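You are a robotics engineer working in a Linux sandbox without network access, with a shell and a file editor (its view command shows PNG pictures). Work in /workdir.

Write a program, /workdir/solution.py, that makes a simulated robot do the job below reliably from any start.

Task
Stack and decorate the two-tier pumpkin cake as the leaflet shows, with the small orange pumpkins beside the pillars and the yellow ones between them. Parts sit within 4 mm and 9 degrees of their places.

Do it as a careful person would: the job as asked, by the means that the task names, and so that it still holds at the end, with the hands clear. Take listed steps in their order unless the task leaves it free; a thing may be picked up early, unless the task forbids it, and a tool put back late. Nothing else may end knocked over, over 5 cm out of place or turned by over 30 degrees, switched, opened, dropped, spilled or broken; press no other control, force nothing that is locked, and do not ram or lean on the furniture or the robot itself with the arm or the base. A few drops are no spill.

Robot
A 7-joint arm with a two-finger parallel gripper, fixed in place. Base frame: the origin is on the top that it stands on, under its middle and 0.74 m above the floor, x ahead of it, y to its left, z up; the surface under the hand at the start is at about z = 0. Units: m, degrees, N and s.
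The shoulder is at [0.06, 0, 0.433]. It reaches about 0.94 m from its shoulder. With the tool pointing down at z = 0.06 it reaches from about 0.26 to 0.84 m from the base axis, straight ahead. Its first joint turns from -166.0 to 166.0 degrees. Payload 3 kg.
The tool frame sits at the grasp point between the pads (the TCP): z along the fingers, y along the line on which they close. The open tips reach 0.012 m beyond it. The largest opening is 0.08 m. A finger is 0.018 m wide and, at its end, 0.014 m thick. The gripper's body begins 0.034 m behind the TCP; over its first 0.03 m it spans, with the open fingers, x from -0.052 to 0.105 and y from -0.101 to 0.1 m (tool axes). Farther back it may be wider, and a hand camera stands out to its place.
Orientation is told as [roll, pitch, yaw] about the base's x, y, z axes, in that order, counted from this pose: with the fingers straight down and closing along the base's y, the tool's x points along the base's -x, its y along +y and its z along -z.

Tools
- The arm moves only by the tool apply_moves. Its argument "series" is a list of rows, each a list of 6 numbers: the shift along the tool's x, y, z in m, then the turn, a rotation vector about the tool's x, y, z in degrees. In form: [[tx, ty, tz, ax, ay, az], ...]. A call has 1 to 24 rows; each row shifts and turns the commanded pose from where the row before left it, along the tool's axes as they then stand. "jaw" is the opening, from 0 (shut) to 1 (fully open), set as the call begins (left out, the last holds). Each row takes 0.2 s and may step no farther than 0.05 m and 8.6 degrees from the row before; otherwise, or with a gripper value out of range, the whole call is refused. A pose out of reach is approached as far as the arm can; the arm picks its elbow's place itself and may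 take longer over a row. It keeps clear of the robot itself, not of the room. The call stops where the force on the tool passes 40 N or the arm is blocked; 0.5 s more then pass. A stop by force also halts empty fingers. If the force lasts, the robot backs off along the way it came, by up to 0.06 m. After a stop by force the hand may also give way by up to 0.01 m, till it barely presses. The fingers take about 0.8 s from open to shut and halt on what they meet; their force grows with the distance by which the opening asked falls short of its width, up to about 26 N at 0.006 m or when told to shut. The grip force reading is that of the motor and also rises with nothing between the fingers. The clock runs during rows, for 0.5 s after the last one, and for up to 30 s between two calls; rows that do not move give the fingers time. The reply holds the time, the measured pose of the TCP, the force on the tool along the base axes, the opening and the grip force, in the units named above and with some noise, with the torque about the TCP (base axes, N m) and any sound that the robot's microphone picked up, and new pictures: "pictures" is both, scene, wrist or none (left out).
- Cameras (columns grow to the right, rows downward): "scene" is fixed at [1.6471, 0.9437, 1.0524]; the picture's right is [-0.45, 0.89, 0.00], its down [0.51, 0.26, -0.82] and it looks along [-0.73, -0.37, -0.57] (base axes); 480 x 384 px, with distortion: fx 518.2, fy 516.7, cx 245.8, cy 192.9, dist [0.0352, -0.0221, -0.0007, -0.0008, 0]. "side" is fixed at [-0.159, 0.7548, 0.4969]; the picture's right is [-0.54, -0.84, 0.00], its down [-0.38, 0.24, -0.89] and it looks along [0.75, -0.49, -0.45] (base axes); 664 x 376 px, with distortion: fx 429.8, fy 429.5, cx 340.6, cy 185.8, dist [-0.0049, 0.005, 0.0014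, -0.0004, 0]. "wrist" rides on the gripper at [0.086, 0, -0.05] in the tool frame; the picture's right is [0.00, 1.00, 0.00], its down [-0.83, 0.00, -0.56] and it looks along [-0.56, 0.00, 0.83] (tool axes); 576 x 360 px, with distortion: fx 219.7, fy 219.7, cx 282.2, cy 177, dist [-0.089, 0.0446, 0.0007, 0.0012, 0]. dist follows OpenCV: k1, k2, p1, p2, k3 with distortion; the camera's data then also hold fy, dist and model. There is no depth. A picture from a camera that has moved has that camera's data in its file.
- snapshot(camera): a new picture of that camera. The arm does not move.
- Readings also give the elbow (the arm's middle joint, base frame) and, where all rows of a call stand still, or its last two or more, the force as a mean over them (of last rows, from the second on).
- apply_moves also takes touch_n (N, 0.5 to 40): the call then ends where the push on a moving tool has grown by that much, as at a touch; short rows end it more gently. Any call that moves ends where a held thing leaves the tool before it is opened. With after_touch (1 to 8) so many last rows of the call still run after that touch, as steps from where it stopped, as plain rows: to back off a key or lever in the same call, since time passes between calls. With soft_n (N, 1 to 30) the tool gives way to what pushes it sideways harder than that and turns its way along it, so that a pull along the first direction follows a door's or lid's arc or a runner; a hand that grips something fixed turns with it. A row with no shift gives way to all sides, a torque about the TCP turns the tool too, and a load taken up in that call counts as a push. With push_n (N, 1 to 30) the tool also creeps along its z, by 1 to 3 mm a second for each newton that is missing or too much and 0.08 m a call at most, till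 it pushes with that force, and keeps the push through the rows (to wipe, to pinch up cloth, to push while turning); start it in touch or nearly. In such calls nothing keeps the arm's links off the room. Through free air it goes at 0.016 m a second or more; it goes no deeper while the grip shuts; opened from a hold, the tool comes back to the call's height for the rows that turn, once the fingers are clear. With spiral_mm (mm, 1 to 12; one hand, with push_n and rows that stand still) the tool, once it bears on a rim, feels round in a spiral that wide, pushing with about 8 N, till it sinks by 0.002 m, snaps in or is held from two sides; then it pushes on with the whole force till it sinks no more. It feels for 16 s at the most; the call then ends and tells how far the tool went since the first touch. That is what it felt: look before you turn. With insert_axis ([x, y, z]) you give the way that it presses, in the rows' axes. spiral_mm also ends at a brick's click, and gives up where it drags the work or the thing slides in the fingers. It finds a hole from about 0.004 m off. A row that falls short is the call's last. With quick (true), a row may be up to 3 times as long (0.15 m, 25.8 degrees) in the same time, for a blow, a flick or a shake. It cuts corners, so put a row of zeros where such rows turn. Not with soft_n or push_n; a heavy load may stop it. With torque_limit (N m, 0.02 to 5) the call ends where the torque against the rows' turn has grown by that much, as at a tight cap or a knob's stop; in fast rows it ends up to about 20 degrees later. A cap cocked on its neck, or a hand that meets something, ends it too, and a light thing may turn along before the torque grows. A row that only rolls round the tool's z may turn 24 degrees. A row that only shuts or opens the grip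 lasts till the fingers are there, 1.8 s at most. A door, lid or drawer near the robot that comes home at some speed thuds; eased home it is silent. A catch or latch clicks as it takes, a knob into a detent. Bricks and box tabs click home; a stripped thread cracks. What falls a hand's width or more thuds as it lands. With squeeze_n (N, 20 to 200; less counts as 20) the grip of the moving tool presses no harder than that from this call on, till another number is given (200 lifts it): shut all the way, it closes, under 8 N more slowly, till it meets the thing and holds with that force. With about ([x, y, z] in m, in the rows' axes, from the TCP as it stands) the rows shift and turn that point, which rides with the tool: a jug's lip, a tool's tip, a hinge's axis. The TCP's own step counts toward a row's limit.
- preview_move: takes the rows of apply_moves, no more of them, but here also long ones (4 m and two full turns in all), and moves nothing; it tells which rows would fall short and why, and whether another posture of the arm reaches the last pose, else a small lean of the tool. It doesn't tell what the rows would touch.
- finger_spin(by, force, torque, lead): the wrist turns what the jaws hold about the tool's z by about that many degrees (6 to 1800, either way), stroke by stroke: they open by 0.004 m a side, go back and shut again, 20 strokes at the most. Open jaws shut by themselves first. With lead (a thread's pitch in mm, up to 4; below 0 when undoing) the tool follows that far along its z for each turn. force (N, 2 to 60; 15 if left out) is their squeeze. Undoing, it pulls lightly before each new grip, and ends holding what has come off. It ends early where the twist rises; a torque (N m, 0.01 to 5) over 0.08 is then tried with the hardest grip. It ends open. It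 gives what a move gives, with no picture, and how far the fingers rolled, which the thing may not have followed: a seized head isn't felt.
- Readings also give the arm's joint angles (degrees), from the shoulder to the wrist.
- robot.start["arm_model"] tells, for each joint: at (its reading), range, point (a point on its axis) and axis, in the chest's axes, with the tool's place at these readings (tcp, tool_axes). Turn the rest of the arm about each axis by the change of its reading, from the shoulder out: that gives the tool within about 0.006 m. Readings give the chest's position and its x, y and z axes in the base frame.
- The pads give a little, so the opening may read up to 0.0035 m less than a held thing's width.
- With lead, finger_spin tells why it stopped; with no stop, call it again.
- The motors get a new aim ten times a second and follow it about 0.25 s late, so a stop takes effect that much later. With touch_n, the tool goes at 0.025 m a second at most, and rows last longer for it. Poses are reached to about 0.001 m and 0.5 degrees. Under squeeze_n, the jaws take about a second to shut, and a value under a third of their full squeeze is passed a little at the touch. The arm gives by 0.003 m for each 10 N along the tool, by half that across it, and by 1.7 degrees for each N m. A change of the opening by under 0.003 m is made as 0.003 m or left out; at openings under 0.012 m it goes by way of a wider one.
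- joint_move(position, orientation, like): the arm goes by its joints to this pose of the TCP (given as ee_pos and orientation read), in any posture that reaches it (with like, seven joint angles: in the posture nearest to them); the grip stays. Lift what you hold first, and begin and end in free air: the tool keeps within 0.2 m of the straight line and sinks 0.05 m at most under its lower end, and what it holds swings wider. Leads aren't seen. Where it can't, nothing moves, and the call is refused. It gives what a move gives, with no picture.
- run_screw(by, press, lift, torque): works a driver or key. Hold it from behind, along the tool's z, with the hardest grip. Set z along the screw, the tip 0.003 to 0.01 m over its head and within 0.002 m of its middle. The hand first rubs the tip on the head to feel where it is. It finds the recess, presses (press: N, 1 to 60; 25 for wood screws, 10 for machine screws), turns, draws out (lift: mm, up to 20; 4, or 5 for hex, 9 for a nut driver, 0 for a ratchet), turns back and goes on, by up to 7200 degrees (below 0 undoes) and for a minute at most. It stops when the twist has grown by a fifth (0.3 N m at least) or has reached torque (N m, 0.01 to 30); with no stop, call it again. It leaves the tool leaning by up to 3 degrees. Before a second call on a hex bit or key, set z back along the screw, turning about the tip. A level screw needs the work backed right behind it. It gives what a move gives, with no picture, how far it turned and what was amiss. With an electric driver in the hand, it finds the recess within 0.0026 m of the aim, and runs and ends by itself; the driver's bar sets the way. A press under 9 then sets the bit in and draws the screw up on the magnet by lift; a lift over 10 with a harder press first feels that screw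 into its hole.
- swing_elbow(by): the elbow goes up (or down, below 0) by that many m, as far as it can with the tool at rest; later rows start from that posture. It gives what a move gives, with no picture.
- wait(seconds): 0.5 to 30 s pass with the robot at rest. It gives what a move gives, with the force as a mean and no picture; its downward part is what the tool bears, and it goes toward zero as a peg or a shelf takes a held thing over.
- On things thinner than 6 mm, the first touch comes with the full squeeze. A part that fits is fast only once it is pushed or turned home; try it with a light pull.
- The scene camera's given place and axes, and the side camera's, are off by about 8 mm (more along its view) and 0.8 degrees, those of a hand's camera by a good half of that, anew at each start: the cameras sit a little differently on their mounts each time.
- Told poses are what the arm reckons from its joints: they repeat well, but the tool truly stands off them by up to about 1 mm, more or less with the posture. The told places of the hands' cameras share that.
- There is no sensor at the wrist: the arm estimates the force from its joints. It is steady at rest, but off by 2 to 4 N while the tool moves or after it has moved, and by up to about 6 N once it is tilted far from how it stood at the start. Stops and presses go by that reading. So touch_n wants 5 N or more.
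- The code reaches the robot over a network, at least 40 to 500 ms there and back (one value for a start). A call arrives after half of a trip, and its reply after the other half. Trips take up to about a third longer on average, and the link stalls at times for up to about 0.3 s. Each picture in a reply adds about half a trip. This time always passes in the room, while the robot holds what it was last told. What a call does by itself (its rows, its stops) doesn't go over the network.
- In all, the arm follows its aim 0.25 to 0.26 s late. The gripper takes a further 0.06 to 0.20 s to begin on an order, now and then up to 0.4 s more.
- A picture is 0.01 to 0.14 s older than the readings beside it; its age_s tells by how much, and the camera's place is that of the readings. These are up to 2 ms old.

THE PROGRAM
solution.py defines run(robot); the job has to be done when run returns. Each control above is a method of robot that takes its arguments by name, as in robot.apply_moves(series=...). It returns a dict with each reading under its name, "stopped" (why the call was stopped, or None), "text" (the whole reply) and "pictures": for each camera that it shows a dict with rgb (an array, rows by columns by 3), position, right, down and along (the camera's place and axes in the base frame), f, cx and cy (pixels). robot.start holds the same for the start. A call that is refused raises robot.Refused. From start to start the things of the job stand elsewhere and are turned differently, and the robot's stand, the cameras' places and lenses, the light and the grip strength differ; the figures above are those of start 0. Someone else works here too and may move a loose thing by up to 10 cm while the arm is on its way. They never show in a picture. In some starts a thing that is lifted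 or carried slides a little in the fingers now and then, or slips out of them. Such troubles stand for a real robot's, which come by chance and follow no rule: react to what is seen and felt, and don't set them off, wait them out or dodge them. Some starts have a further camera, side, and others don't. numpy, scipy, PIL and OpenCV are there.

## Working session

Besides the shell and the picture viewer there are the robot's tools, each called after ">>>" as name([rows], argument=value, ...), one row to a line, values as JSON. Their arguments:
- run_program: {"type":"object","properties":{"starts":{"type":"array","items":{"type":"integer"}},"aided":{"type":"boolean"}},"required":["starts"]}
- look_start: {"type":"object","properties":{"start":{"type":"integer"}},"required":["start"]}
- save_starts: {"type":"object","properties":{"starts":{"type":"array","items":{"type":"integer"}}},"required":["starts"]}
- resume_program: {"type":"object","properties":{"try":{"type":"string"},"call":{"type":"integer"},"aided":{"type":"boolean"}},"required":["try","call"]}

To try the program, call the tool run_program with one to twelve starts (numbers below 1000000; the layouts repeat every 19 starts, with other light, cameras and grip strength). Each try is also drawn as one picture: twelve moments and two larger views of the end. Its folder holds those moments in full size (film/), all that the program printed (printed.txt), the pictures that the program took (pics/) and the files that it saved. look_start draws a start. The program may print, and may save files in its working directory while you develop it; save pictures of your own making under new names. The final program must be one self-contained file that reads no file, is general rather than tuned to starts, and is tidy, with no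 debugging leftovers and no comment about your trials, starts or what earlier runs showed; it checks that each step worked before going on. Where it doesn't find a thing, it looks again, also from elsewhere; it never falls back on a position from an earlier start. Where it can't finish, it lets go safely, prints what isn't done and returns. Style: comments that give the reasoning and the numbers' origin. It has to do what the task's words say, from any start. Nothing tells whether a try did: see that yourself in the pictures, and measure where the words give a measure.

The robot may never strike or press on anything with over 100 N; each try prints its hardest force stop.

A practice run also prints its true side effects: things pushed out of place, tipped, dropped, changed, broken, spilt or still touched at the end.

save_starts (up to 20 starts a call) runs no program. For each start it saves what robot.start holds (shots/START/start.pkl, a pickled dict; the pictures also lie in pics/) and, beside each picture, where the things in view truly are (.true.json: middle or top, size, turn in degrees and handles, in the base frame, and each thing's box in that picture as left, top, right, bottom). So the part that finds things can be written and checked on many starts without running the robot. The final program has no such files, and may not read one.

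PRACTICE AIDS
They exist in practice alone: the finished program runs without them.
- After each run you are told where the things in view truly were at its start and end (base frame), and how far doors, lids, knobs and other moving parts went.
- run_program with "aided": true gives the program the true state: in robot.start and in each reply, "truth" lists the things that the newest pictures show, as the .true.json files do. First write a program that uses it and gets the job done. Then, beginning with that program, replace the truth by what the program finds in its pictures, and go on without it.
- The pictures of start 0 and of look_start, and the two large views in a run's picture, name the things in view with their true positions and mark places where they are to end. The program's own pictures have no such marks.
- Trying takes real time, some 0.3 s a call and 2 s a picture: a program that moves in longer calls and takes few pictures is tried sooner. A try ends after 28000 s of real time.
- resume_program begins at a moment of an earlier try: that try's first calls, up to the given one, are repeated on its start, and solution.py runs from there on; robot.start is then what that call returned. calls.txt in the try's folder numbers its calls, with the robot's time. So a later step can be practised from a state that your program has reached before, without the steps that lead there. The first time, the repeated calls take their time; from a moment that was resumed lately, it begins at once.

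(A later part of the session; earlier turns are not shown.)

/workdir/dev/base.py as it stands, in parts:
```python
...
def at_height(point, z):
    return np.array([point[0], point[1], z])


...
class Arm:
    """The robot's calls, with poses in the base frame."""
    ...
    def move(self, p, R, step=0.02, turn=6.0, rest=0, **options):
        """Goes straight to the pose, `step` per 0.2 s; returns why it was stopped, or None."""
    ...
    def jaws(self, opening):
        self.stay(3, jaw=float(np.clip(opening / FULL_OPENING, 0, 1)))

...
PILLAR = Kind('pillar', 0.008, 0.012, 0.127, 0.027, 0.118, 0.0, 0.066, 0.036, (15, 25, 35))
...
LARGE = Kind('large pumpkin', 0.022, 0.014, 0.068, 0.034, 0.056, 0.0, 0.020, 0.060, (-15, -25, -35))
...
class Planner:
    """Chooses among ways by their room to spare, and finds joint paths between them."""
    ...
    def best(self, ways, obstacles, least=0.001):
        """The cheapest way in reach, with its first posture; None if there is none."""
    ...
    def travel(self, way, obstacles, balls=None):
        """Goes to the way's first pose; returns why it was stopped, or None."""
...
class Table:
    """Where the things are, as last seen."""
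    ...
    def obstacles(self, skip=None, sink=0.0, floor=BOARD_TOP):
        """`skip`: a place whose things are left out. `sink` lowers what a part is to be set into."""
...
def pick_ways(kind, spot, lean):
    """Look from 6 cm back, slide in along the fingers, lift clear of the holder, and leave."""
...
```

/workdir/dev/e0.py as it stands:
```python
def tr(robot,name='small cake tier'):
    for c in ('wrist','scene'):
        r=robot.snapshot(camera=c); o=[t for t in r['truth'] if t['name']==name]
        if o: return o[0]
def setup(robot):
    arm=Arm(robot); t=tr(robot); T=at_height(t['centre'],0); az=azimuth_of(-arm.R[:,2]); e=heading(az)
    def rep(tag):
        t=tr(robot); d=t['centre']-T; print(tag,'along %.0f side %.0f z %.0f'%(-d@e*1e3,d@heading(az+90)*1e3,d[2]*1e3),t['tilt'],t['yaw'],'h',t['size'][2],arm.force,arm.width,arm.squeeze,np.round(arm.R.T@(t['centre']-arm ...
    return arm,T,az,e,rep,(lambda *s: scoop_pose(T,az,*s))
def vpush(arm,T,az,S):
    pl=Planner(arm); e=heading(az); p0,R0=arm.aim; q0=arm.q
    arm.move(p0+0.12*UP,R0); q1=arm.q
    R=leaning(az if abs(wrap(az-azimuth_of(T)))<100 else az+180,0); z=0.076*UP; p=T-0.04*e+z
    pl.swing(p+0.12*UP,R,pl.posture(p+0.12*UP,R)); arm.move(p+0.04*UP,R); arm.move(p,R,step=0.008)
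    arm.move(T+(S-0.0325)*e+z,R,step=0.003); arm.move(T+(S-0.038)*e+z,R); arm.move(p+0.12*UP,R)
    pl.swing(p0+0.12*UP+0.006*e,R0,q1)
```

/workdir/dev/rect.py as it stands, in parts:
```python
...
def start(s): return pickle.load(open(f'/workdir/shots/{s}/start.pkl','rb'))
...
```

```bash
cd /workdir; ls runs | tr '\n' ' '; ls runs/075_start0 runs/030*; for d in runs/07[0-5]*; do echo == $d; tail -c 900 $d/printed.txt; done
```

```text
002_start1 003_start0 004_start17 005_start0 006_start0 007_start0 008_start0 009_start0 010_start0 011_start0 011_start1 011_start12 011_start4 012_start0 013_start0 014_start0 015_start0 016_start0 017_start0 018_start0 019_start0 020_start0 021_start0 022_start0 023_start0 024_start0 025_start0 026_start0 027_start0 028_start0 029_start0 030_start0 031_start0 032_start0 033_start0 034_start0 035_start0 036_start0 037_start0 038_start0 039_start0 040_start0 041_start0 042_start0 043_start0 044_start0 045_start0 046_start0 047_start0 048_start0 049_start0 050_start0 051_start0 052_start0 053_start0 054_start0 055_start0 056_start0 057_start0 058_start0 059_start0 060_start0 061_start0 062_start0 063_start0 064_start0 065_start0 066_start1 066_start10 066_start11 066_start12 066_start2 066_start3 066_start4 066_start5 066_start6 066_start7 066_start8 066_start9 067_start9 068_start9 069_start9 070_start9 071_start9 072_start9 073_start9 074_start9 075_start0 runs/030_start0:
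calls.txt
film
film.png
pics
printed.txt
s000_in.pkl
s000_in.png
s001_p0.048.pkl
s001_p0.048.png
s002_w0.048.pkl
s002_w0.048.png
s003_p0.036.pkl
s003_p0.036.png
s004_w0.036.pkl
s004_w0.036.png
s005_p0.004.pkl
s005_p0.004.png
s006_w0.004.pkl
s006_w0.004.png
s007_lift30.pkl
s007_lift30.png
s008_level.pkl
s008_level.png
s009_later.pkl
s009_later.png
solution.py

runs/075_start0:
calls.txt
film
film.png
pics
printed.txt
solution.py
== runs/070_start9
in along 0 side 0 z 73 0 131.0 h 0.066 [1.9 0.7 2.1] 0.0797 0.0 [ 0.5  5.9 33.1]
up along 1 side -0 z 74 2 131.0 h 0.066 [ 2.3  0.5 -0.1] 0.0799 0.4 [ 1.2 -1.6 39.3]
drag along 0 side 0 z 75 3 132.0 h 0.066 [2.7 0.9 1.7] 0.0799 0.3 [ 0.5  4.2 47.5]
down along -1 side 0 z 73 0 132.0 h 0.066 [1.6 1.  2.4] 0.0797 0.0 [-0.3 11.2 41.4]
in along -1 side 0 z 73 0 132.0 h 0.066 [1.6 1.4 2. ] 0.0797 0.0 [ 0.4  8.4 30.7]
['0.046:2.5/0.6', '0.045:3.6/0.7', '0.044:5.4/1.5', '0.043:7.6/2.2']
low along -1 side 0 z 73 0 132.0 h 0.066 [-0.3  0.4  7.6] 0.0797 0.1 [-0.7 11.  29.3]
tip along 1 side 0 z 76 6 131.0 h 0.066 [2.1 0.2 1.4] 0.0799 0.8 [ 0.1 -6.9 43.8]
['0.058:1.7/0.5', '0.057:2.3/0.4', '0.056:3.7/0.4', '0.055:6.3/1.1']
low along 0 side 0 z 75 3 131.0 h 0.066 [ 1.7 -0.1  6.3] 0.0799 0.8 [ 0.3 -3.9 41.4]
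== runs/071_start9
tip along 4 side 0 z 75 4 131.0 h 0.066 [1.7 1.1 1.3] 0.0799 0.6 [-0.1 -4.  35.6]
shut along 13 side 0 z 73 19 132.0 h 0.066 [0.8 0.4 4.1] 0.0421 7.9 [ 0.2 -3.1 44.4]
0.004 along 13 side 0 z 74 20 133.0 h 0.066 [ 3.2  0.2 -0.3] 0.0423 5.1 [ 0.7 -6.8 45.8]
0.01 along 14 side 1 z 83 17 133.0 h 0.066 [ 1.8  0.9 -1.6] 0.0424 5.2 [ 0.1 -5.9 45.7]
0.03 along 14 side -1 z 105 14 132.0 h 0.066 [ 2.7 -0.3 -0.9] 0.0424 5.9 [ 1.  -6.7 45.9]
down along 12 side -1 z 71 0 133.0 h 0.066 [1.7 1.5 1.1] 0.0799 0.0 [ 1.8  8.9 38.6]
== runs/072_start9
pushed along -9 side 0 z 73 0 131.0 h 0.066 [ 1.1 -0.6  1.7] 0.0797 0.1 [ -0.2 -83.3 128.1]
rim along -6 side -0 z 73 0 130.0 h 0.066 [ 2.4 -1.3  6.8] 0.0797 0.1 [-0.5 14.2 43.5]
in along -6 side -0 z 73 0 130.0 h 0.066 [2.9 2.3 3.6] 0.0797 0.0 [-0.4  2.7 22.3]
tip along -2 side 0 z 77 7 130.0 h 0.066 [3.5 0.6 0.6] 0.0799 0.3 [-0.4 -9.4 35.7]
shut along 7 side -0 z 77 21 131.0 h 0.066 [2.6 0.6 1.6] 0.0419 4.0 [-0.4 -7.  44.1]
0.006 along 8 side 0 z 85 17 130.0 h 0.066 [ 2.2  0.2 -0.9] 0.0423 4.7 [-1.  -6.8 43.9]
0.03 along 8 side 0 z 110 16 130.0 h 0.066 [ 2.5  0.  -1.7] 0.0423 4.5 [-1.  -7.5 43.5]
down along 3 side 1 z 70 0 131.0 h 0.066 [2.3 1.2 2.3] 0.0799 0.1 [-0.6  6.3 35.6]
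== runs/073_start9
3 0.2 0.7] 0.0581 0.5 [-0.6 -4.5 39.9]
0.052 along 7 side -0 z 80 17 131.0 h 0.066 [3.  0.  0.7] 0.0511 1.8 [-0.  -5.  40.7]
0.058 along 7 side -0 z 80 14 131.0 h 0.066 [3.2 0.4 0.9] 0.0582 0.6 [-0.1 -4.8 40.5]
0.05 along 9 side 1 z 77 18 131.0 h 0.066 [ 2.9  0.2 -0.3] 0.0462 3.0 [-0.4 -6.  43.6]
0.058 along 9 side 1 z 79 13 131.0 h 0.066 [2.5 1.  0.8] 0.0585 0.4 [-0.  -3.8 42.5]
0.048 along 12 side 1 z 75 17 131.0 h 0.066 [ 2.7  0.9 -0.1] 0.0421 9.9 [-0.6 -6.4 46. ]
0.058 along 12 side 1 z 77 13 130.0 h 0.066 [2.3 0.7 1.4] 0.0578 0.0 [-0.6 -4.4 45.1]
0.046 along 14 side 1 z 74 17 131.0 h 0.066 [2.2 0.8 0.2] 0.0406 12.5 [-0.3 -5.7 47.8]
0.058 along 14 side 1 z 76 13 130.0 h 0.066 [2.4 1.2 2.3] 0.058 0.2 [-0.2 -3.8 46.9]
0.044 along 17 side 1 z 73 19 131.0 h 0.066 [2.7 0.3 2.8] 0.043 4.4 [-0.8 -6.3 51.3]
0.058 along 16 side 1 z 75 13 130.0 h 0.066 [2.3 0.7 2.5] 0.058 0.0 [-0.4 -4.6 49.2]
== runs/074_start9
0.9 9.1:50.1/1.6 10.4:50.1/1.8 11.7:50.1/1.8 13.0:50.1/1.5 14.3:50.1/1.5 15.5:50.1/1.2 16.8:50.1/1.6 18.0:50.1/1.4
dict_keys(['stopped', 'text', 'taken', 'truth', 'pictures']) taken
0.058 58.2/1.0 1.3:58.2/0.9 2.5:58.2/0.8 3.8:58.2/1.0
dict_keys(['stopped', 'text', 'taken', 'truth', 'pictures']) taken
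0.047 46.5/2.6 1.2:46.6/3.0 2.7:46.6/2.5 3.9:46.6/3.1 5.2:46.6/3.5 6.5:46.6/3.6 7.8:46.6/3.3 9.1:46.6/3.4 10.3:46.6/2.9 11.6:46.6/2.7 12.9:46.6/2.8 14.1:46.6/3.2 15.4:46.6/2.9 16.7:46.6/2.3 18.0:46.6/3.1
dict_keys(['stopped', 'text', 'taken', 'truth', 'pictures']) taken
0.058 57.7/0.1 1.2:57.7/0.2 2.5:57.7/0.4 3.8:57.7/0.6
dict_keys(['stopped', 'text', 'taken', 'truth', 'pictures']) taken
0.042 41.2/26.0 1.2:41.9/3.3 2.4:41.9/3.4 3.7:41.9/3.3 5.0:41.9/3.1 6.3:41.9/2.9 7.5:41.9/3.0 8.8:41.9/2.4 10.0:41.9/3.1 11.3:41.9/2.6 12.5:41.9/2.7 13.8:41.9/2.9 15.1:41.9/3.1 16.3:41.9/2.5 17.6:41.9/3.4
== runs/075_start0
tip along 0 side 0 z 77 8 -177.0 h 0.066 [ 1.6 -5.5 -3.3] 0.0799 0.3 [-0.1 -8.8 42. ]
0.058 58.0/0.5 0.9:58.0/0.2
0.05 49.0/2.5 0.9:49.0/2.0 1.7:49.0/1.8 2.6:49.0/1.9
0.058 58.0/0.2 0.9:58.0/0.4
0.048 49.0/1.8 0.9:49.0/2.2 1.8:49.0/2.4 2.6:49.0/2.0
0.058 58.0/0.5 0.9:58.0/0.5
0.046 47.5/3.7 0.9:47.2/4.1 1.7:47.2/3.7 2.6:47.2/3.5
0.058 58.3/0.5 0.8:58.3/0.3
0.044 39.6/13.2 0.6:43.9/0.1 1.5:43.9/0.0 3.2:43.9/0.0
0.058 58.0/0.1 0.8:58.0/0.0
0.042 42.1/0.0 0.9:42.1/0.0 1.8:42.1/0.0 2.7:42.1/0.0
end along 72 side -2 z 55 22 -176.0 h 0.066 [ 0.7 -4.9 -1.8] 0.058 0.1 [  2.3  -4.9 116.6]
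```

```bash
cd /workdir; for i in $(seq -w 12 45); do d=runs/0${i}_start0; echo "== $i: $(grep -v '^\s*$' $d/printed.txt | tail -3 | cut -c1-170 | tr '\n' '|')"; done | cut -c1-420
```

```text
== 12: PROBE -1 25 -30 z 0.0665 spec 0.0772 F [0.2 0.5 2. ] [0.02, 0.07, 0.11] [ 0.454 -0.787 -0.418]|go [0.6622 0.3087 0.1122] err mm [-0.9  0.2 -0.4] deg [-0.3 -0.1  0. ] F [1.9, -3.5, -1.7] M [-0.03, 0.13, -0.19] w 0.0032 0.1 q [ 47  59  -8  86 -68  67  20] t 359.9 Non|go [0.6622 0.3087 0.3   ] err mm [-2.8  0.8 -0.1] deg [-0.2  0.   0. ] F [0.7, -4.5, -1.4] M [-0.04, 0.04, 0.18] w 0.0032 0.0 q [ 48  36  -8  97 -6
== 13: go [0.7031 0.1838 0.1867] err mm [-177.3  130.3  111.2] deg [-49.4   5.3  37.4] F [2.0, -2.1, -1.9] M [0.46, 0.08, 0.09] w 0.0 20.5 q [ 146  -37 -115  149    0  -32   12]|   TRUTH level [([0.757, 0.209, 0.073], -177.0, 0, [0.04, 0.106])]|   TRUTH later [([0.757, 0.209, 0.073], -177.0, 0, [0.04, 0.106])]|
== 14:    TRUTH lift [([0.771, 0.194, 0.075], 172.0, 12, [0.024, 0.127])] w 0.0 17.6 F [0.6, -4.9, -2.2] [0.06, -0.09, 0.14]|   TRUTH level [([0.771, 0.194, 0.075], 172.0, 12, [0.024, 0.127])] w 0.0 17.5 F [1.4, -5.1, -4.0] [-0.19, -0.32, 0.02]|   TRUTH later [([0.771, 0.194, 0.075], 172.0, 12, [0.024, 0.127])] w 0.0 18.1 F [1.4, -5.0, -4.0] [-0.2, -0.3, 0.01]|
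== 15:    TRUTH w [([0.764, 0.203, 0.076], -177.0, 8, [0.03, 0.122])] w 0.0799 0.5 F [0.7, -4.1, -4.0] [-0.1, -0.28, 0.07]|   TRUTH a11_t12 [([0.766, 0.203, 0.077], -177.0, 11, [0.027, 0.128])] w 0.0799 0.4 F [-0.1, -4.0, -3.5] [-0.11, -0.22, 0.21]|   TRUTH w [([0.766, 0.202, 0.077], -177.0, 11, [0.027, 0.128])] w 0.0799 0.4 F [-0.1, -4.0, -3.5] [-0.11, -0.22, 0.21]|
== 16:    TRUTH s0.005 [([0.757, 0.209, 0.073], -177.0, 0, [0.04, 0.106])] w 0.0799 0.3 F [2.5, -4.4, -1.9] [0.3, -0.01, 0.09]|   TRUTH s0.01 [([0.757, 0.209, 0.073], -177.0, 0, [0.04, 0.106])] w 0.0796 0.1 F [1.0, -3.8, -2.4] [0.18, -0.12, 0.12]|   TRUTH s0.015 [([0.757, 0.209, 0.073], -177.0, 0, [0.04, 0.106])] w 0.0796 0.1 F [1.0, -3.8, -2.1] [0.22, 0.03, 0.1]|
== 17:      expect [0.7649 0.2019 0.    ]|   TRUTH a25 [([0.805, 0.17, 0.062], -174.0, 27, [-0.009, 0.133])] w 0.0796 0.0 F [-0.3, -3.8, -2.4] [0.02, -0.12, 0.22]|     expect [0.7657 0.2012 0.    ]|
== 18:    TRUTH lift [([0.773, 0.199, 0.135], -177.0, 10, [0.086, 0.183])] w 0.0022 25.9 F [0.7, -5.4, -6.8] [0.06, -0.1, 0.22]|   TRUTH level [([0.772, 0.2, 0.207], -178.0, 0, [0.174, 0.24])] w 0.0022 25.9 F [1.2, -5.6, -6.9] [-0.05, -0.16, 0.19]|   TRUTH later [([0.772, 0.2, 0.207], -178.0, 0, [0.174, 0.24])] w 0.0022 25.9 F [1.2, -5.7, -6.8] [-0.05, -0.15, 0.19]|
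== 19:    TRUTH w2 [([0.772, 0.2, 0.077], -176.0, 9, [0.03, 0.124])] w 0.0072 25.9 F [0.3, -2.4, 2.0] [0.0, -0.35, -0.02]|   TRUTH w4 [([0.772, 0.2, 0.077], -176.0, 8, [0.03, 0.123])] w 0.0072 26.3 F [1.3, -2.7, 1.8] [0.02, -0.34, 0.02]|   TRUTH w10 [([0.772, 0.2, 0.076], -176.0, 8, [0.03, 0.123])] w 0.0068 26.3 F [0.9, -2.8, 2.2] [0.04, -0.3, 0.01]|
== 20:    TRUTH held [([0.772, 0.2, 0.076], -176.0, 8, [0.03, 0.123])] w 0.0068 25.8 F [0.9, -2.8, 2.2] [0.04, -0.3, 0.01]|   TRUTH open [([0.772, 0.201, 0.076], -176.0, 9, [0.028, 0.123])] w 0.0119 0.1 F [0.5, -2.7, -1.1] [0.15, -0.03, 0.06]|   TRUTH open [([0.772, 0.201, 0.076], -176.0, 9, [0.028, 0.123])] w 0.0119 0.1 F [0.5, -2.7, -1.1] [0.15, -0.04, 0.06]|
== 21:    TRUTH held [([0.771, 0.2, 0.078], -177.0, 10, [0.028, 0.127])] w 0.0061 26.1 F [4.7, -4.5, -0.1] [-0.05, -0.27, -0.09]|   TRUTH open [([0.772, 0.198, 0.076], -178.0, 9, [0.029, 0.123])] w 0.0122 0.0 F [2.5, -3.6, -1.4] [0.19, -0.01, -0.03]|   TRUTH open [([0.772, 0.198, 0.076], -178.0, 9, [0.029, 0.123])] w 0.0122 0.1 F [2.7, -3.5, -1.5] [0.19, -0.03, -0.06]|
== 22:    TRUTH held [([0.771, 0.2, 0.079], -177.0, 14, [0.023, 0.134])] w 0.004 26.1 F [2.3, -5.7, 0.0] [0.0, -0.37, -0.08]|   TRUTH open [([0.776, 0.198, 0.076], -177.0, 12, [0.025, 0.127])] w 0.0122 0.3 F [0.3, -4.4, -1.1] [0.33, -0.12, 0.12]|   TRUTH open [([0.776, 0.198, 0.076], -177.0, 12, [0.025, 0.127])] w 0.0122 0.2 F [0.6, -4.5, -1.2] [0.33, -0.13, 0.12]|
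== 23:    TRUTH lift [([0.8, 0.16, 0.061], -176.0, 27, [-0.01, 0.132])] w 0.0482 0.0 F [-0.2, -4.9, -1.6] [-0.05, 0.16, 0.1]|   TRUTH level [([0.8, 0.16, 0.061], -176.0, 27, [-0.01, 0.133])] w 0.0482 0.1 F [0.8, -7.1, -2.0] [-0.25, 0.01, 0.02]|   TRUTH later [([0.8, 0.16, 0.061], -176.0, 27, [-0.01, 0.133])] w 0.0482 0.2 F [1.0, -7.0, -1.8] [-0.23, 0.03, 0.0]|
== 24:    TRUTH s11 [([0.796, 0.19, 0.074], -177.0, 4, [0.035, 0.114])] w 0.0799 1.6 F [-6.0, 3.7, 4.9] [-0.04, 0.04, -0.02]|   TRUTH lift [([0.798, 0.186, 0.075], -176.0, 8, [0.03, 0.121])] w 0.0796 0.0 F [0.1, -1.1, -0.8] [0.08, 0.21, -0.15]|   TRUTH lift2 [([0.798, 0.186, 0.075], -176.0, 8, [0.03, 0.121])] w 0.0796 0.1 F [0.7, 0.3, 0.6] [-0.11, 0.24, -0.07]|
== 25:    TRUTH push [([0.766, 0.204, 0.073], -178.0, 0, [0.04, 0.106])] w 0.0706 2.2 F [-3.8, 1.4, 2.0] [-0.15, 0.33, 0.04]|   TRUTH lift [([0.767, 0.203, 0.074], -178.0, 3, [0.036, 0.112])] w 0.0706 1.1 F [-1.8, 1.9, 0.1] [0.0, 0.34, 0.04]|   TRUTH lift2 [([0.768, 0.202, 0.075], -178.0, 6, [0.033, 0.117])] w 0.0698 0.1 F [1.5, -0.1, 0.4] [-0.03, 0.15, -0.18]|
== 26:    TRUTH lift30 [([0.804, 0.16, 0.06], -172.0, 27, [-0.011, 0.131])] w 0.0457 0.0 F [1.6, -5.8, -3.5] [-0.2, -0.22, 0.01]|   TRUTH level [([0.804, 0.16, 0.06], -172.0, 27, [-0.011, 0.131])] w 0.0457 0.1 F [0.8, -5.8, -4.1] [-0.37, -0.26, 0.03]|   TRUTH later [([0.804, 0.16, 0.06], -172.0, 27, [-0.011, 0.131])] w 0.0457 0.0 F [0.8, -5.8, -3.9] [-0.38, -0.25, 0.04]|
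== 27: go [0.736  0.239  0.2175] err mm [-2.   4.7  1.9] deg [ 0.  -0.6 -0.2] F [0.2, -4.8, -3.2] M [-0.41, -0.26, 0.0] w 0.0479 0.0 q [  44   62  -11   77  -81   86 -132] t 231|level    shift -46.8 side -0.6 z  43.5 tilt 28 yaw -174.0 tip r  75.6 w 0.0479 f 0.1 err [-2.1  4.8  1.9] []|later    shift -46.8 side -0.6 z  43.5 tilt 28 yaw -174.0 tip r  75.6 w 0.0479 f 0.0 err [-2.1  4.8  1.9] []|
== 28: lift30   shift -88.9 side 10.9 z  35.3 tilt 20 yaw 172.0 tip r 108.1 w 0.05 f 0.0 err [-0.4 -0.3 -0.3] ['the forearm leant on something, up to 5 N']|level    shift -88.9 side 10.9 z  35.3 tilt 20 yaw 172.0 tip r 100.8 w 0.05 f 0.1 err [-0.2 -0.6  0.1] []|later    shift -88.9 side 10.9 z  35.3 tilt 20 yaw 172.0 tip r 100.8 w 0.05 f 0.1 err [-0.2 -0.6  0.1] []|
== 29: w0.036   shift -15.9 side -0.0 z  54.5 tilt 22 yaw -169.0 tip r  38.0 w 0.0374 f 6.9 err [-0.1 -0.7 -0.6] []|[12.5, 12.2, 12.7, 12.6, 12.2]|w0.032   shift -16.2 side -0.8 z  53.7 tilt 23 yaw -169.0 tip r  38.3 w 0.0349 f 12.2 err [ 0.3 -0.9 -0.5] []|
== 30: go [0.7203 0.2543 0.2098] err mm [  0.6   0.3 -49. ] deg [10.2  7.9 -0.2] F [1.1, -5.5, -2.0] M [-0.12, -0.15, 0.1] w 0.0 20.4 q [  40   60   -5   82  -80   76 -130] t 19|level    shift -55.6 side -9.0 z  36.3 tilt 27 yaw -172.0 tip r 126.7 w 0.0 f 20.3 err [ 0.   0.  -0.1] []|later    shift -55.6 side -9.0 z  36.3 tilt 27 yaw -172.0 tip r 126.7 w 0.0 f 19.9 err [ 0.   0.  -0.1] []|
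== 31: lift30   shift -84.4 side 45.9 z  33.7 tilt 23 yaw 151.0 tip r 130.8 w 0.0043 f 0.1 err [ 0.3 -0.3  0.4] []|level    shift -88.2 side 45.0 z  32.5 tilt 22 yaw 145.0 tip r 121.9 w 0.0043 f 0.0 err [ 0.2 -0.8  0.1] []|later    shift -88.2 side 45.0 z  32.5 tilt 22 yaw 145.0 tip r 121.8 w 0.0043 f 0.1 err [ 0.3 -0.8  0.2] []|
== 32: a31      shift -17.5 side -0.2 z  72.4 tilt 21 yaw -175.0 tip r  58.2 w 0.0022 f 26.1 err [ 0.4  0.3 -0.6] []|lift     shift -22.1 side -0.2 z 107.2 tilt 8 yaw -177.0 tip r  58.5 w 0.0022 f 26.2 err [-0.   0.3 -0.7] []|level    shift -23.1 side  0.3 z 193.0 tilt 3 yaw -177.0 tip r  58.5 w 0.0022 f 26.3 err [ 0.2  0.4 -0.4] []|
== 33: lift     shift -22.0 side -1.0 z 107.2 tilt 7 yaw -177.0 tip r  58.5 w 0.0022 f 26.2 err [-0.   0.5 -0.1] []|level    shift -21.7 side -0.1 z 194.0 tilt 3 yaw -177.0 tip r  57.4 w 0.0022 f 26.0 err [-0.3  0.2 -0.6] []|level    shift -21.7 side -0.1 z 194.0 tilt 3 yaw -177.0 tip r  57.4 w 0.0022 f 26.1 err [-0.3  0.2 -0.6] []|
== 34:      wait 0.0155 16.5 274.3 None|     wait 0.0155 16.5 279.9 None|  ask 0.04 -> 0.0403 0.1 281.2 None|
== 35: lift     shift  -8.7 side  0.4 z  79.7 tilt 39 yaw -171.0 tip r  47.7 w 0.0065 f 16.3 err [-0.3  0.4 -0.7] []|level    shift  -6.5 side  0.9 z 156.9 tilt 44 yaw -168.0 tip r  42.3 w 0.0065 f 16.7 err [-0.6 -0.1 -1. ] []|level    shift  -4.9 side  0.5 z 156.2 tilt 45 yaw -168.0 tip r  40.7 w 0.0065 f 16.5 err [-0.6 -0.1 -1. ] []|
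== 36: jm [0.16 0.52 0.2 ] err [-0.1  0.   0.2] deg [-0.1  0.3 -0.2] like [ 79.  20.  -0. 131.  -0.  29.  22.] q [78.7, 19.5, 0.3, 131.5, 0.2, 29.1, 22.0] fk err [ 0.6 -0.5  0.2|jm [0.16 0.52 0.2 ] err [-0.4 -0.1 -0.3] deg [ 0.  -0.1  0. ] like [ 79.  20.  -0. 131.  -0.  29. -68.] q [74.5, 19.6, 4.4, 131.6, -3.2, 28.9, -65.5] fk err [-0.2 -0.5  0|jm [0.16 0.52 0.2 ] err [-0.1 -0.1 -0.3] deg [0.1 0.  0.1] like [  79. 
== 37: lift30   shift -20.7 side  2.1 z  52.0 tilt 0 yaw -177.0 tip r  67.3 w 0.0025 f 0.0 err [1.  0.1 0.3] []|level    shift -20.7 side  2.1 z  52.0 tilt 0 yaw -177.0 tip r  54.3 w 0.0025 f 0.1 err [ 0.7 -0.9 -0.3] []|later    shift -20.7 side  2.1 z  52.0 tilt 0 yaw -177.0 tip r  54.3 w 0.0025 f 0.0 err [ 0.7 -0.9 -0.3] []|
== 38: set      shift -16.3 side -0.4 z  52.2 tilt 8 yaw -176.0 tip r  63.5 w 0.0702 f 0.1 err [ 1.5 -0.4 -0. ] []|go [0.6926 0.2451 0.0872] err mm [ 3.8 -2.   1.9] deg [-0.  -0.4 -0.3] F [11.5, -3.4, 2.0] M [0.49, 0.5, -0.36] w 0.0702 0.0 q [  34   54   -7   98  -98   44 -122] t 220.|away     shift -16.3 side -0.4 z  52.2 tilt 8 yaw -176.0 tip r 131.1 w 0.0702 f 0.2 err [ 0.  -0.6 -0.2] []|
== 39: lift     shift -26.5 side  0.4 z  94.8 tilt 16 yaw -176.0 tip r  59.2 w 0.0022 f 25.5 err [ 0.1  0.2 -0.5] []|level    shift -29.3 side  0.4 z 185.2 tilt 8 yaw -177.0 tip r  59.1 w 0.0025 f 26.1 err [ 0.1  0.2 -0.3] []|level    shift -29.6 side  0.8 z 182.4 tilt 11 yaw -177.0 tip r  59.3 w 0.0022 f 26.3 err [ 0.1  0.2 -0.3] []|
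== 40: lift20   shift  23.6 side 49.8 z  39.0 tilt 31 yaw 145.0 tip r  32.7 w 0.0036 f 0.2 err [-0.1  0.2 -0.3] []|level    shift  23.6 side 49.8 z  39.0 tilt 31 yaw 145.0 tip r  13.4 w 0.0036 f 0.0 err [-0.2  0.4  0.1] []|later    shift  23.6 side 49.8 z  39.0 tilt 31 yaw 145.0 tip r  13.5 w 0.0036 f 0.1 err [-0.3  0.4  0.1] []|
== 41: lift20   shift -15.4 side  1.9 z  79.7 tilt 23 yaw -174.0 tip r  55.9 w 0.0036 f 17.1 err [0. 0. 0.] []|level    shift -20.3 side  2.5 z 212.4 tilt 11 yaw -176.0 tip r  56.0 w 0.0032 f 16.2 err [-0.  -0.2 -0.5] []|later    shift -20.3 side  2.5 z 212.4 tilt 11 yaw -175.0 tip r  56.1 w 0.0032 f 16.0 err [-0.  -0.1 -0.5] []|
== 42: x11      shift -50.3 side  1.5 z  42.0 tilt 25 yaw -176.0 tip r  55.7 w 0.0061 f 9.6 err [ 0.5 -0.  -0.4] []|open     shift -50.0 side  0.2 z  42.3 tilt 27 yaw -175.0 tip r  55.1 w 0.0158 f 0.0 err [ 0.5 -0.2 -0.5] []|back     shift -50.0 side  0.2 z  42.3 tilt 27 yaw -175.0 tip r  62.7 w 0.0162 f 0.0 err [ 0.   0.2 -0.8] []|
== 43: z184     shift -87.2 side -10.8 z  27.8 tilt 24 yaw -168.0 tip r  71.0 w 0.0101 f 0.1 err [ 0.2 -0.5  0.7] []|5s       shift -87.2 side -10.8 z  27.8 tilt 24 yaw -168.0 tip r  71.0 w 0.0101 f 0.1 err [ 0.2 -0.4  0.8] []|15s      shift -87.2 side -10.8 z  27.8 tilt 24 yaw -168.0 tip r  71.0 w 0.0101 f 0.1 err [ 0.2 -0.4  0.8] []|
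== 44: lift     shift -62.7 side  1.1 z  90.7 tilt 15 yaw -179.0 tip r  51.5 w 0.0022 f 25.8 err [ 0.3 -0.  -0.6] []|level    shift -66.2 side -0.1 z 176.0 tilt 0 yaw -179.0 tip r  52.4 w 0.0022 f 25.7 err [ 0.1  0.6 -0.7] []|10s      shift -66.2 side -0.1 z 176.0 tilt 0 yaw -179.0 tip r  52.4 w 0.0022 f 25.8 err [ 0.1  0.6 -0.9] []|
== 45: lift     shift -65.6 side  0.8 z  49.4 tilt 33 yaw -175.0 tip r  60.4 w 0.0104 f 0.0 err [0. 0. 0.] []|level    shift -87.1 side -13.0 z  27.8 tilt 24 yaw -169.0 tip r  70.3 w 0.0101 f 0.0 err [-0.9 -0.5  1. ] []|10s      shift -87.1 side -13.0 z  27.8 tilt 24 yaw -169.0 tip r  70.4 w 0.0101 f 0.0 err [-0.9 -0.4  0.8] []|
```

```bash
cd /workdir; for d in runs/065_start0 runs/066_start{1..12}; do echo "$d $(grep -m1 'pick pillar' $d/printed.txt | sed 's/.* w //' | cut -c1-22) | $(grep -A6 '^tier' $d/printed.txt | grep -E 'shut|held' | tr -s ' ' | tr '\n' '|')"; done; cat runs/074_start9/printed.txt | grep -v dict_keys | cut -c1-200; head -c 1500 runs/075_start0/calls.txt | tail -c 600
```

```text
runs/065_start0 0.0151 0.0151 26.1 Non |  shut 0.0428 8.6| held [-0.6 -7. 48.9] -176.0 15 0.0428 7.8 None| held [ 0.8 -6.1 48.6] -180.0 16 0.0428 8.3 None|
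runs/066_start1 0.0154 0.0154 30.3 Non |  shut 0.0423 8.9| held [-0.7 -5.8 49.1] 140.0 15 0.0423 8.2 None| held [-0.5 -6.8 48.4] 135.0 16 0.0423 8.5 None|
runs/066_start2 0.0156 0.0156 37.1 Non |  shut 0.0428 7.7| held [-0.1 -6.1 49.5] 175.0 15 0.0428 7.8 None| held [-0.6 -5.9 49.6] -180.0 16 0.0428 8.0 None|
runs/066_start3 0.0152 0.0152 43.9 Non |  shut 0.0424 8.5| held [-0. -7.1 47.5] -175.0 15 0.0424 8.6 None| held [ 0.6 -6.6 47.1] -180.0 16 0.0424 8.1 None|
runs/066_start4 0.0156 0.0156 43.4 Non |  shut 0.0429 7.5| held [-0.1 -7.6 48.9] -180.0 15 0.0429 7.4 None| held [ 0.5 -6.9 49. ] -180.0 16 0.0429 7.5 None|
runs/066_start5 0.0153 0.0153 21.4 Non |  shut 0.0437 8.3| held [-0.8 -6.1 48.5] -179.0 15 0.0437 8.0 None| held [-0.1 -8.6 51.7] -179.0 20 0.0437 8.2 None|
runs/066_start6 0.0156 0.0156 38.0 Non |  shut 0.0426 8.3| held [ 0. -5.8 50.7] -176.0 15 0.0426 8.7 None| held [-0.1 -6.2 50.4] -180.0 16 0.0426 8.7 None|
runs/066_start7 0.0152 0.0152 25.5 Non |  shut 0.0436 8.8| held [-0.6 -7.2 49.7] -168.0 15 0.0436 9.2 None| held [-0.4 -6.5 49.7] -180.0 16 0.0436 8.4 None|
runs/066_start8 0.0156 0.0156 24.4 Non |  shut 0.0431 9.0| held [ 0.1 -6.6 49.4] 174.0 15 0.0429 8.6 None| held [-0.4 -6.8 48.7] -180.0 16 0.0429 8.9 None|
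runs/066_start9 0.0148 0.0147 29.5 Non |  shut 0.0412 1.3| held [ 3.2 -144.9 150.8] 134.0 21 0.0407 0.0 None| held [ 262.2 -123.5 374.4] 134.0 21 0.0407 0.1 None| held [517.1 -73.9 586.7] 134.0 21 0.0407 0.0 None|
runs/066_start10 0.0152 0.0151 40.4 Non |  shut 0.043 8.0| held [-0.2 -6.7 48.4] 169.0 15 0.043 7.9 None| held [-0.6 -6.5 48.7] -180.0 16 0.043 8.1 None|
runs/066_start11 0.0152 0.0152 43.9 Non |  shut 0.0408 0.5| held [-13.1 -28.3 135.3] -154.0 24 0.0408 0.0 stopped in row 4: the held thing left the tool; the commanded pose is now the measured one| held [106.2 -77.6 551.1] -154.0 24 0.0408 0.1 None| held [380.8 -51.5 864.3] -154.0 24 0.0408 0.0 None|
runs/066_start12 0.015 0.015 40.9 None  |  shut 0.0428 7.8| held [ 0.3 -5.8 48.4] -180.0 14 0.0428 7.9 None| held [ 0.1 -6.3 48.2] -180.0 15 0.0428 8.0 None|
tip along 0 side 0 z 77 7 130.0 h 0.066 [3.6 0.7 0.6] 0.0799 0.2 [-0.2 -9.  35.6]
0.058 58.1/1.0 1.2:58.1/0.2 2.5:58.1/0.5 3.8:58.1/0.1
0.05 44.5/1.8 1.3:50.1/1.5 2.5:50.0/0.5 3.8:50.0/0.9 5.1:50.1/1.3 6.3:50.1/1.1 7.8:50.1/0.9 9.1:50.1/1.6 10.4:50.1/1.8 11.7:50.1/1.8 13.0:50.1/1.5 14.3:50.1/1.5 15.5:50.1/1.2 16.8:50.1/1.6 18.0:50.1/1
0.058 58.2/1.0 1.3:58.2/0.9 2.5:58.2/0.8 3.8:58.2/1.0
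0.047 46.5/2.6 1.2:46.6/3.0 2.7:46.6/2.5 3.9:46.6/3.1 5.2:46.6/3.5 6.5:46.6/3.6 7.8:46.6/3.3 9.1:46.6/3.4 10.3:46.6/2.9 11.6:46.6/2.7 12.9:46.6/2.8 14.1:46.6/3.2 15.4:46.6/2.9 16.7:46.6/2.3 18.0:46.6/
0.058 57.7/0.1 1.2:57.7/0.2 2.5:57.7/0.4 3.8:57.7/0.6
0.042 41.2/26.0 1.2:41.9/3.3 2.4:41.9/3.4 3.7:41.9/3.3 5.0:41.9/3.1 6.3:41.9/2.9 7.5:41.9/3.0 8.8:41.9/2.4 10.0:41.9/3.1 11.3:41.9/2.6 12.5:41.9/2.7 13.8:41.9/2.9 15.1:41.9/3.1 16.3:41.9/2.5 17.6:41.9
65.8 s apply_moves
44 68.0 s apply_moves
45 70.6 s joint_move
46 71.5 s apply_moves
47 72.7 s apply_moves
48 74.2 s apply_moves
49 75.8 s apply_moves
50 76.7 s apply_moves
51 78.1 s apply_moves
52 79.4 s apply_moves
53 80.3 s apply_moves
54 82.3 s joint_move
55 85.0 s joint_move
56 86.2 s joint_move
57 87.1 s apply_moves
58 89.0 s apply_moves
59 89.9 s apply_moves
60 91.5 s apply_moves
61 92.8 s apply_moves
62 94.0 s apply_moves
63 95.3 s apply_moves
64 96.6 s apply_moves
65 97.9 s apply_moves
66 101.4 s apply_moves
67 102.8 s apply_moves
68 104.3 s apply_moves
69 105.4 s apply_moves
70 106.3 
```

```bash
cd /workdir; for s in 0 1 2 3 4 5 6 7 8 9 10 11 12; do d=$(ls -d runs/06[56]_start$s); python3 - $d <<'E'
import sys,numpy as np
t=np.array([float(l.split()[1]) for l in open(sys.argv[1]+'/calls.txt') if l[0].isdigit()]); d=np.diff(t); print(sys.argv[1][-7:],np.round(np.percentile(d,[5,20]),2),end='; ')
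E
done; cat > dev/e.py <<'E'
def course(robot,w,n=1,**kw):
    r=robot.apply_moves(series=[[0,0,0,0,0,0.001]]*n,jaw=w/0.08,**kw); out=[f"{r['grip_width']*1e3:.1f}/{r['grip_force']}"]
    for i in range(2):
        r=robot.apply_moves(series=[[0,0,0,0,0,0.001]]); out.append(f"{r['grip_width']*1e3:.1f}/{r['grip_force']}")
    print(w,n,' '.join(out))
def run(robot):
    arm,T,az,e,rep,S=setup(robot); rep('held')
    for w in (0.0445,0.041,0.045,0.041,0.047,0.043,0.047,0.044,0.048,0.045): course(robot,w,1)
    rep('end')
E
cat dev/base.py dev/e0.py dev/e.py > solution.py
```

```text
_start0 [0.9 0.9]; _start1 [0.7 0.8]; _start2 [0.8 0.9]; _start3 [0.7 0.8]; _start4 [0.9 1. ]; _start5 [0.9 1. ]; _start6 [0.9 0.9]; _start7 [0.8 0.8]; _start8 [0.9 0.9]; _start9 [0.8 0.8]; start10 [0.8 0.9]; start11 [1.1 1.2]; start12 [1.1 1.1]; 
```

>>> resume_program(try="065_start0", call=279, aided=true)

```text
start 0: the program ran to its end; ended at 434 s after 33 calls; force stops 0; side effects: none; picture: runs/076_start0/film.png
truly, at the start (base frame, m): cake pillar middle [0.684, 0.355, 0.07], turned -177.0 degrees; cake pillar middle [0.749, 0.358, 0.07], turned -177.0 degrees; cake pillar middle [0.814, 0.362, 0.07], turned -177.0 degrees; small sugar pumpkin middle [0.262, 0.37, 0.036], turned -178.0 degrees; small sugar pumpkin middle [0.198, 0.368, 0.036], turned -178.0 degrees; small sugar pumpkin middle [0.2, 0.303, 0.036], turned -178.0 degrees; small sugar pumpkin middle [0.265, 0.305, 0.036], turned -178.0 degrees; small sugar pumpkin middle [0.133, 0.365, 0.036], turned -178.0 degrees; small sugar pumpkin middle [0.135, 0.3, 0.036], turned -178.0 degrees; small cake tier middle [0.757, 0.209, 0.073], turned -177.0 degrees; large sugar pumpkin middle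 [0.244, 0.21, 0.041], turned -178.0 degrees; cinnamon stick middle [0.159, 0.206, 0.032], turned -178.0 degrees; cake leaflet middle [0.465, -0.025, 0.133], turned 180.0 degrees; large cake tier middle [0.465, 0.255, 0.039], turned -180.0 degrees
truly, at the end (base frame, m): cake pillar middle [0.504, 0.278, 0.07], turned -127.0 degrees; cake pillar middle [0.425, 0.277, 0.07], turned -109.0 degrees; cake pillar middle [0.464, 0.21, 0.07], turned -102.0 degrees; small sugar pumpkin middle [0.536, 0.295, 0.08], turned 122.0 degrees; small sugar pumpkin middle [0.465, 0.335, 0.08], turned -168.0 degrees; small sugar pumpkin middle [0.394, 0.295, 0.08], turned 167.0 degrees; small sugar pumpkin middle [0.395, 0.214, 0.08], turned 123.0 degrees; small sugar pumpkin middle [0.465, 0.173, 0.08], turned 32.0 degrees; small sugar pumpkin middle [0.535, 0.214, 0.08], turned 117.0 degrees; small cake tier middle [0.791, 0.158, 0.061], turned -172.0 degrees; large sugar pumpkin middle [0.244, 0.21, 0.041], turned -178.0 degrees; cinnamon stick middle [0.159, 0.206, 0.032], turned -178.0 degrees; tier board middle [0.755, 0.243, 0.026], turned -177.0 degrees; large cake tier middle [0.465, 0.255, 0.039], turned 180.0 degrees; cake leaflet middle [0.465, -0.025, 0.133], turned 180.0 degrees
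held along 0 side 0 z 86 16 -176.0 h 0.066 [ 0.9 -5.5 -4.5] 0.0428 8.2 [ 0.2 -6.2 48.4]
0.0445 1 44.6/0.1 44.6/0.0 44.6/0.1
0.041 1 40.7/0.1 40.7/0.0 40.7/0.0
0.045 1 44.6/0.0 44.6/0.2 44.6/0.1
0.041 1 40.7/0.0 40.7/0.0 40.7/0.0
0.047 1 46.8/0.1 46.8/0.1 46.8/0.1
0.043 1 42.8/0.0 42.8/0.1 42.8/0.0
0.047 1 46.8/0.0 46.8/0.0 46.8/0.1
0.044 1 43.6/0.0 43.6/0.0 43.6/0.0
0.048 1 47.5/0.1 47.5/0.0 47.5/0.0
0.045 1 44.6/0.1 44.6/0.0 44.6/0.0
end along 49 side -5 z 61 27 -172.0 h 0.066 [ 0.9 -5.5 -4.5] 0.0428 8.2 [  5.2 -17.8 101.8]
```

```bash
cd /workdir; cat > dev/e.py <<'E'
def course(robot,w,n=1,k=3,**kw):
    r=robot.apply_moves(series=[[0,0,0,0,0,0.001]]*n,jaw=w/0.08,**kw); out=[f"{r['grip_width']*1e3:.1f}/{r['grip_force']}"]
    for i in range(k):
        r=robot.apply_moves(series=[[0,0,0,0,0,0.001]]); out.append(f"{r['grip_width']*1e3:.1f}/{r['grip_force']}")
    if w<0.05: print(w,n,kw,' '.join(out))
    return r
def run(robot):
    arm=Arm(robot); pl=Planner(arm); tb=Table()
    t=[t for t in robot.start['truth'] if t['name']=='large sugar pumpkin'][0]; spot=at_height(t['centre'],0)
    way=pl.best([x for x in pick_ways(LARGE,spot,-25)],tb.obstacles()); arm.jaws(0.06); pl.travel(way,tb.obstacles())
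    arm.move(*way.poses[1]); arm.move(*way.poses[2],step=0.008)
    for w in (0.044,0.0435,0.043,0.0425,0.042,0.041,0.040,0.038):
        r=course(robot,w); course(robot,0.052,k=0)
    print(r['text'])
    for w in (0.043,0.042,0.040):
        r=course(robot,w,squeeze_n=20); course(robot,0.052,k=0)
E
cat dev/base.py dev/e0.py dev/e.py > solution.py
```

```text
(no output)
```

>>> run_program(starts=[0], aided=true)

```text
start 0: the program ran to its end; ended at 62 s after 59 calls; force stops 0; side effects: none; picture: runs/077_start0/film.png
truly, at the start (base frame, m): cake pillar middle [0.684, 0.355, 0.07], turned -177.0 degrees; cake pillar middle [0.749, 0.358, 0.07], turned -177.0 degrees; cake pillar middle [0.814, 0.362, 0.07], turned -177.0 degrees; small sugar pumpkin middle [0.262, 0.37, 0.036], turned -178.0 degrees; small sugar pumpkin middle [0.198, 0.368, 0.036], turned -178.0 degrees; small sugar pumpkin middle [0.2, 0.303, 0.036], turned -178.0 degrees; small sugar pumpkin middle [0.265, 0.305, 0.036], turned -178.0 degrees; small sugar pumpkin middle [0.133, 0.365, 0.036], turned -178.0 degrees; small sugar pumpkin middle [0.135, 0.3, 0.036], turned -178.0 degrees; small cake tier middle [0.757, 0.209, 0.073], turned -177.0 degrees; large sugar pumpkin middle [0.244, 0.21, 0.041], turned -178.0 degrees; cinnamon stick middle [0.159, 0.206, 0.032], turned -178.0 degrees; cake leaflet middle [0.465, -0.025, 0.133], turned 180.0 degrees; large cake tier middle [0.465, 0.255, 0.039], turned -180.0 degrees
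truly, at the end (base frame, m): cake pillar middle [0.684, 0.355, 0.07], turned -177.0 degrees; cake pillar middle [0.749, 0.358, 0.07], turned -177.0 degrees; cake pillar middle [0.814, 0.362, 0.07], turned -177.0 degrees; small sugar pumpkin middle [0.262, 0.37, 0.036], turned -178.0 degrees; small sugar pumpkin middle [0.198, 0.368, 0.036], turned -178.0 degrees; small sugar pumpkin middle [0.2, 0.303, 0.036], turned -178.0 degrees; small sugar pumpkin middle [0.265, 0.305, 0.036], turned -178.0 degrees; small sugar pumpkin middle [0.133, 0.365, 0.036], turned -178.0 degrees; small sugar pumpkin middle [0.135, 0.3, 0.036], turned -178.0 degrees; small cake tier middle [0.757, 0.209, 0.073], turned -177.0 degrees; large sugar pumpkin middle [0.244, 0.209, 0.041], turned -177.0 degrees; cinnamon stick middle [0.159, 0.206, 0.032], turned -178.0 degrees; decoration board middle [0.202, 0.258, 0.017], turned -178.0 degrees; large cake tier middle [0.465, 0.255, 0.039], turned -180.0 degrees; cake leaflet middle [0.465, -0.025, 0.133], turned 180.0 degrees
0.044 1 {} 44.3/1.2 44.3/0.7 44.3/0.7 44.3/0.5
0.0435 1 {} 44.3/2.4 44.3/2.4 44.3/2.4 44.3/2.0
0.043 1 {} 43.9/9.8 43.9/5.2 43.9/4.7 43.9/5.2
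0.0425 1 {} 43.9/7.3 43.9/7.7 43.9/7.8 43.9/7.6
0.042 1 {} 43.9/7.6 43.9/7.5 43.9/7.1 43.9/8.3
0.041 1 {} 43.6/12.1 43.6/12.1 43.6/12.0 43.6/12.7
0.04 1 {} 43.6/15.2 43.6/15.0 43.6/15.1 43.6/15.2
0.038 1 {} 43.6/25.6 43.2/24.9 43.2/25.7 43.2/25.3
clock: 46.0
ee_pos: [0.2443, 0.2097, 0.0555]
orientation: [0.2, 24.9, 45.0]
contact_force: [1.6, -0.2, 2.9]
mean force: [1.54, -0.21, 2.95]
moment: [0.08, 0.28, -0.07]
grip_width: 0.0432
grip_force: 25.3
joint angles: [46.3, 29.2, 1.6, 154.1, 1.7, 21.5, 1.2]
elbow: [0.215, 0.165, 0.6679]
joints allow a turn about the tool's z of: [160.0, -260.0]
chest position: [-0.0001, -0.0001, 0.433]
chest axes: [[1.0, 0.0, 0.0], [0.0, 1.0, 0.0], [0.0, 0.0, 1.0]]
0.043 1 {'squeeze_n': 20} 44.3/2.5 44.3/2.5 44.3/3.1 44.3/3.3
0.042 1 {'squeeze_n': 20} 43.9/7.9 43.9/7.0 43.9/7.7 43.9/7.7
0.04 1 {'squeeze_n': 20} 43.6/14.7 43.6/14.5 43.6/14.9 43.6/14.9
```

```bash
cd /workdir; cat > dev/e.py <<'E'
def run(robot):
    t=0
    for row in ([0,0,0,0,0,0.001],[0]*6):
      out=[]
      for w in (0.050,0.048,0.046,0.044,0.042,0.041)*2:
        r=robot.apply_moves(series=[row],jaw=0.058/0.08); r=robot.apply_moves(series=[row]); t=r['clock']
        r=robot.apply_moves(series=[row],jaw=w/0.08); out.append(f"{r['clock']-t:.1f}:{(r['grip_width']-w)*1e3:.1f}/{r['grip_force']}")
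      print(' '.join(out))
E
cat dev/e.py > solution.py
```

```text
(no output)
```

>>> run_program(starts=[9], aided=true)

```text
start 9: the program ran to its end; ended at 70 s after 72 calls; force stops 0; side effects: none; picture: runs/078_start9/film.png
truly, at the start (base frame, m): cake pillar middle [0.726, -0.249, 0.07], turned 131.0 degrees; cake pillar middle [0.769, -0.297, 0.07], turned 131.0 degrees; cake pillar middle [0.812, -0.346, 0.07], turned 131.0 degrees; small sugar pumpkin middle [0.419, 0.075, 0.036], turned 138.0 degrees; small sugar pumpkin middle [0.371, 0.119, 0.036], turned 138.0 degrees; small sugar pumpkin middle [0.327, 0.071, 0.036], turned 138.0 degrees; small sugar pumpkin middle [0.375, 0.027, 0.036], turned 138.0 degrees; small sugar pumpkin middle [0.323, 0.163, 0.036], turned 138.0 degrees; small sugar pumpkin middle [0.279, 0.115, 0.036], turned 138.0 degrees; small cake tier middle [0.657, -0.397, 0.073], turned 131.0 degrees; large sugar pumpkin middle [0.293, -0.026, 0.041], turned 138.0 degrees; cinnamon stick middle [0.23, 0.031, 0.032], turned 138.0 degrees; decoration board middle [0.297, 0.037, 0.017], turned 138.0 degrees
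truly, at the end (base frame, m): cake pillar middle [0.726, -0.249, 0.07], turned 131.0 degrees; cake pillar middle [0.769, -0.297, 0.07], turned 131.0 degrees; cake pillar middle [0.812, -0.346, 0.07], turned 131.0 degrees; small sugar pumpkin middle [0.419, 0.075, 0.036], turned 138.0 degrees; small sugar pumpkin middle [0.371, 0.119, 0.036], turned 138.0 degrees; small sugar pumpkin middle [0.327, 0.071, 0.036], turned 138.0 degrees; small sugar pumpkin middle [0.375, 0.027, 0.036], turned 138.0 degrees; small sugar pumpkin middle [0.323, 0.163, 0.036], turned 138.0 degrees; small sugar pumpkin middle [0.279, 0.115, 0.036], turned 138.0 degrees; small cake tier middle [0.657, -0.397, 0.073], turned 131.0 degrees; large sugar pumpkin middle [0.293, -0.026, 0.041], turned 138.0 degrees; cinnamon stick middle [0.23, 0.031, 0.032], turned 138.0 degrees; decoration board middle [0.297, 0.037, 0.017], turned 138.0 degrees
1.0:0.0/0.1 1.1:0.0/0.0 1.0:0.1/0.1 1.0:0.0/0.0 1.0:0.0/0.1 1.0:0.0/0.1 1.0:0.0/0.1 1.0:0.0/0.1 1.0:0.1/0.0 1.0:0.0/0.1 1.0:0.0/0.1 1.2:0.0/0.1
1.1:0.0/0.1 1.0:0.0/0.1 1.1:0.1/0.0 1.1:0.0/0.1 1.0:0.0/0.1 1.2:0.0/0.1 1.0:0.0/0.0 1.0:0.0/0.1 1.0:0.1/0.0 1.0:0.0/0.1 1.3:0.0/0.0 1.0:0.0/0.1
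```

```bash
cd /workdir; cat > dev/e.py <<'E'
def run(robot):
    arm=Arm(robot); pl=Planner(arm); tb=Table()
    t=[t for t in robot.start['truth'] if t['name']=='cake pillar'][0]; spot=at_height(t['centre'],0)
    way=pl.best([x for x in pick_ways(PILLAR._replace(opening=0.08),spot,15)],tb.obstacles()); pl.travel(way,tb.obstacles())
    arm.move(*way.poses[1]); arm.move(*way.poses[2],step=0.008); s=1
    for w in (0.0152,0.0145,0.013):
        out=[]
        for o in (0.08,0.072,0.066,0.06,0.054,0.048,0.042,0.036,0.03,0.024):
            r=robot.apply_moves(series=[[0]*6]*2,jaw=o/0.08); t=r['clock']; s=-s
            r=robot.apply_moves(series=[[0,0,0.0002*s,0,0,0]],jaw=w/0.08); out.append(f"{r['clock']-t:.1f}:{r['grip_width']*1e3:.1f}/{r['grip_force']:.0f}")
            r=robot.apply_moves(series=[[0]*6]); out[-1]+=f">{r['grip_force']:.0f}"
        print(w,' '.join(out))
    arm.jaws(0.03)
E
cat dev/base.py dev/e0.py dev/e.py > solution.py
```

```text
(no output)
```

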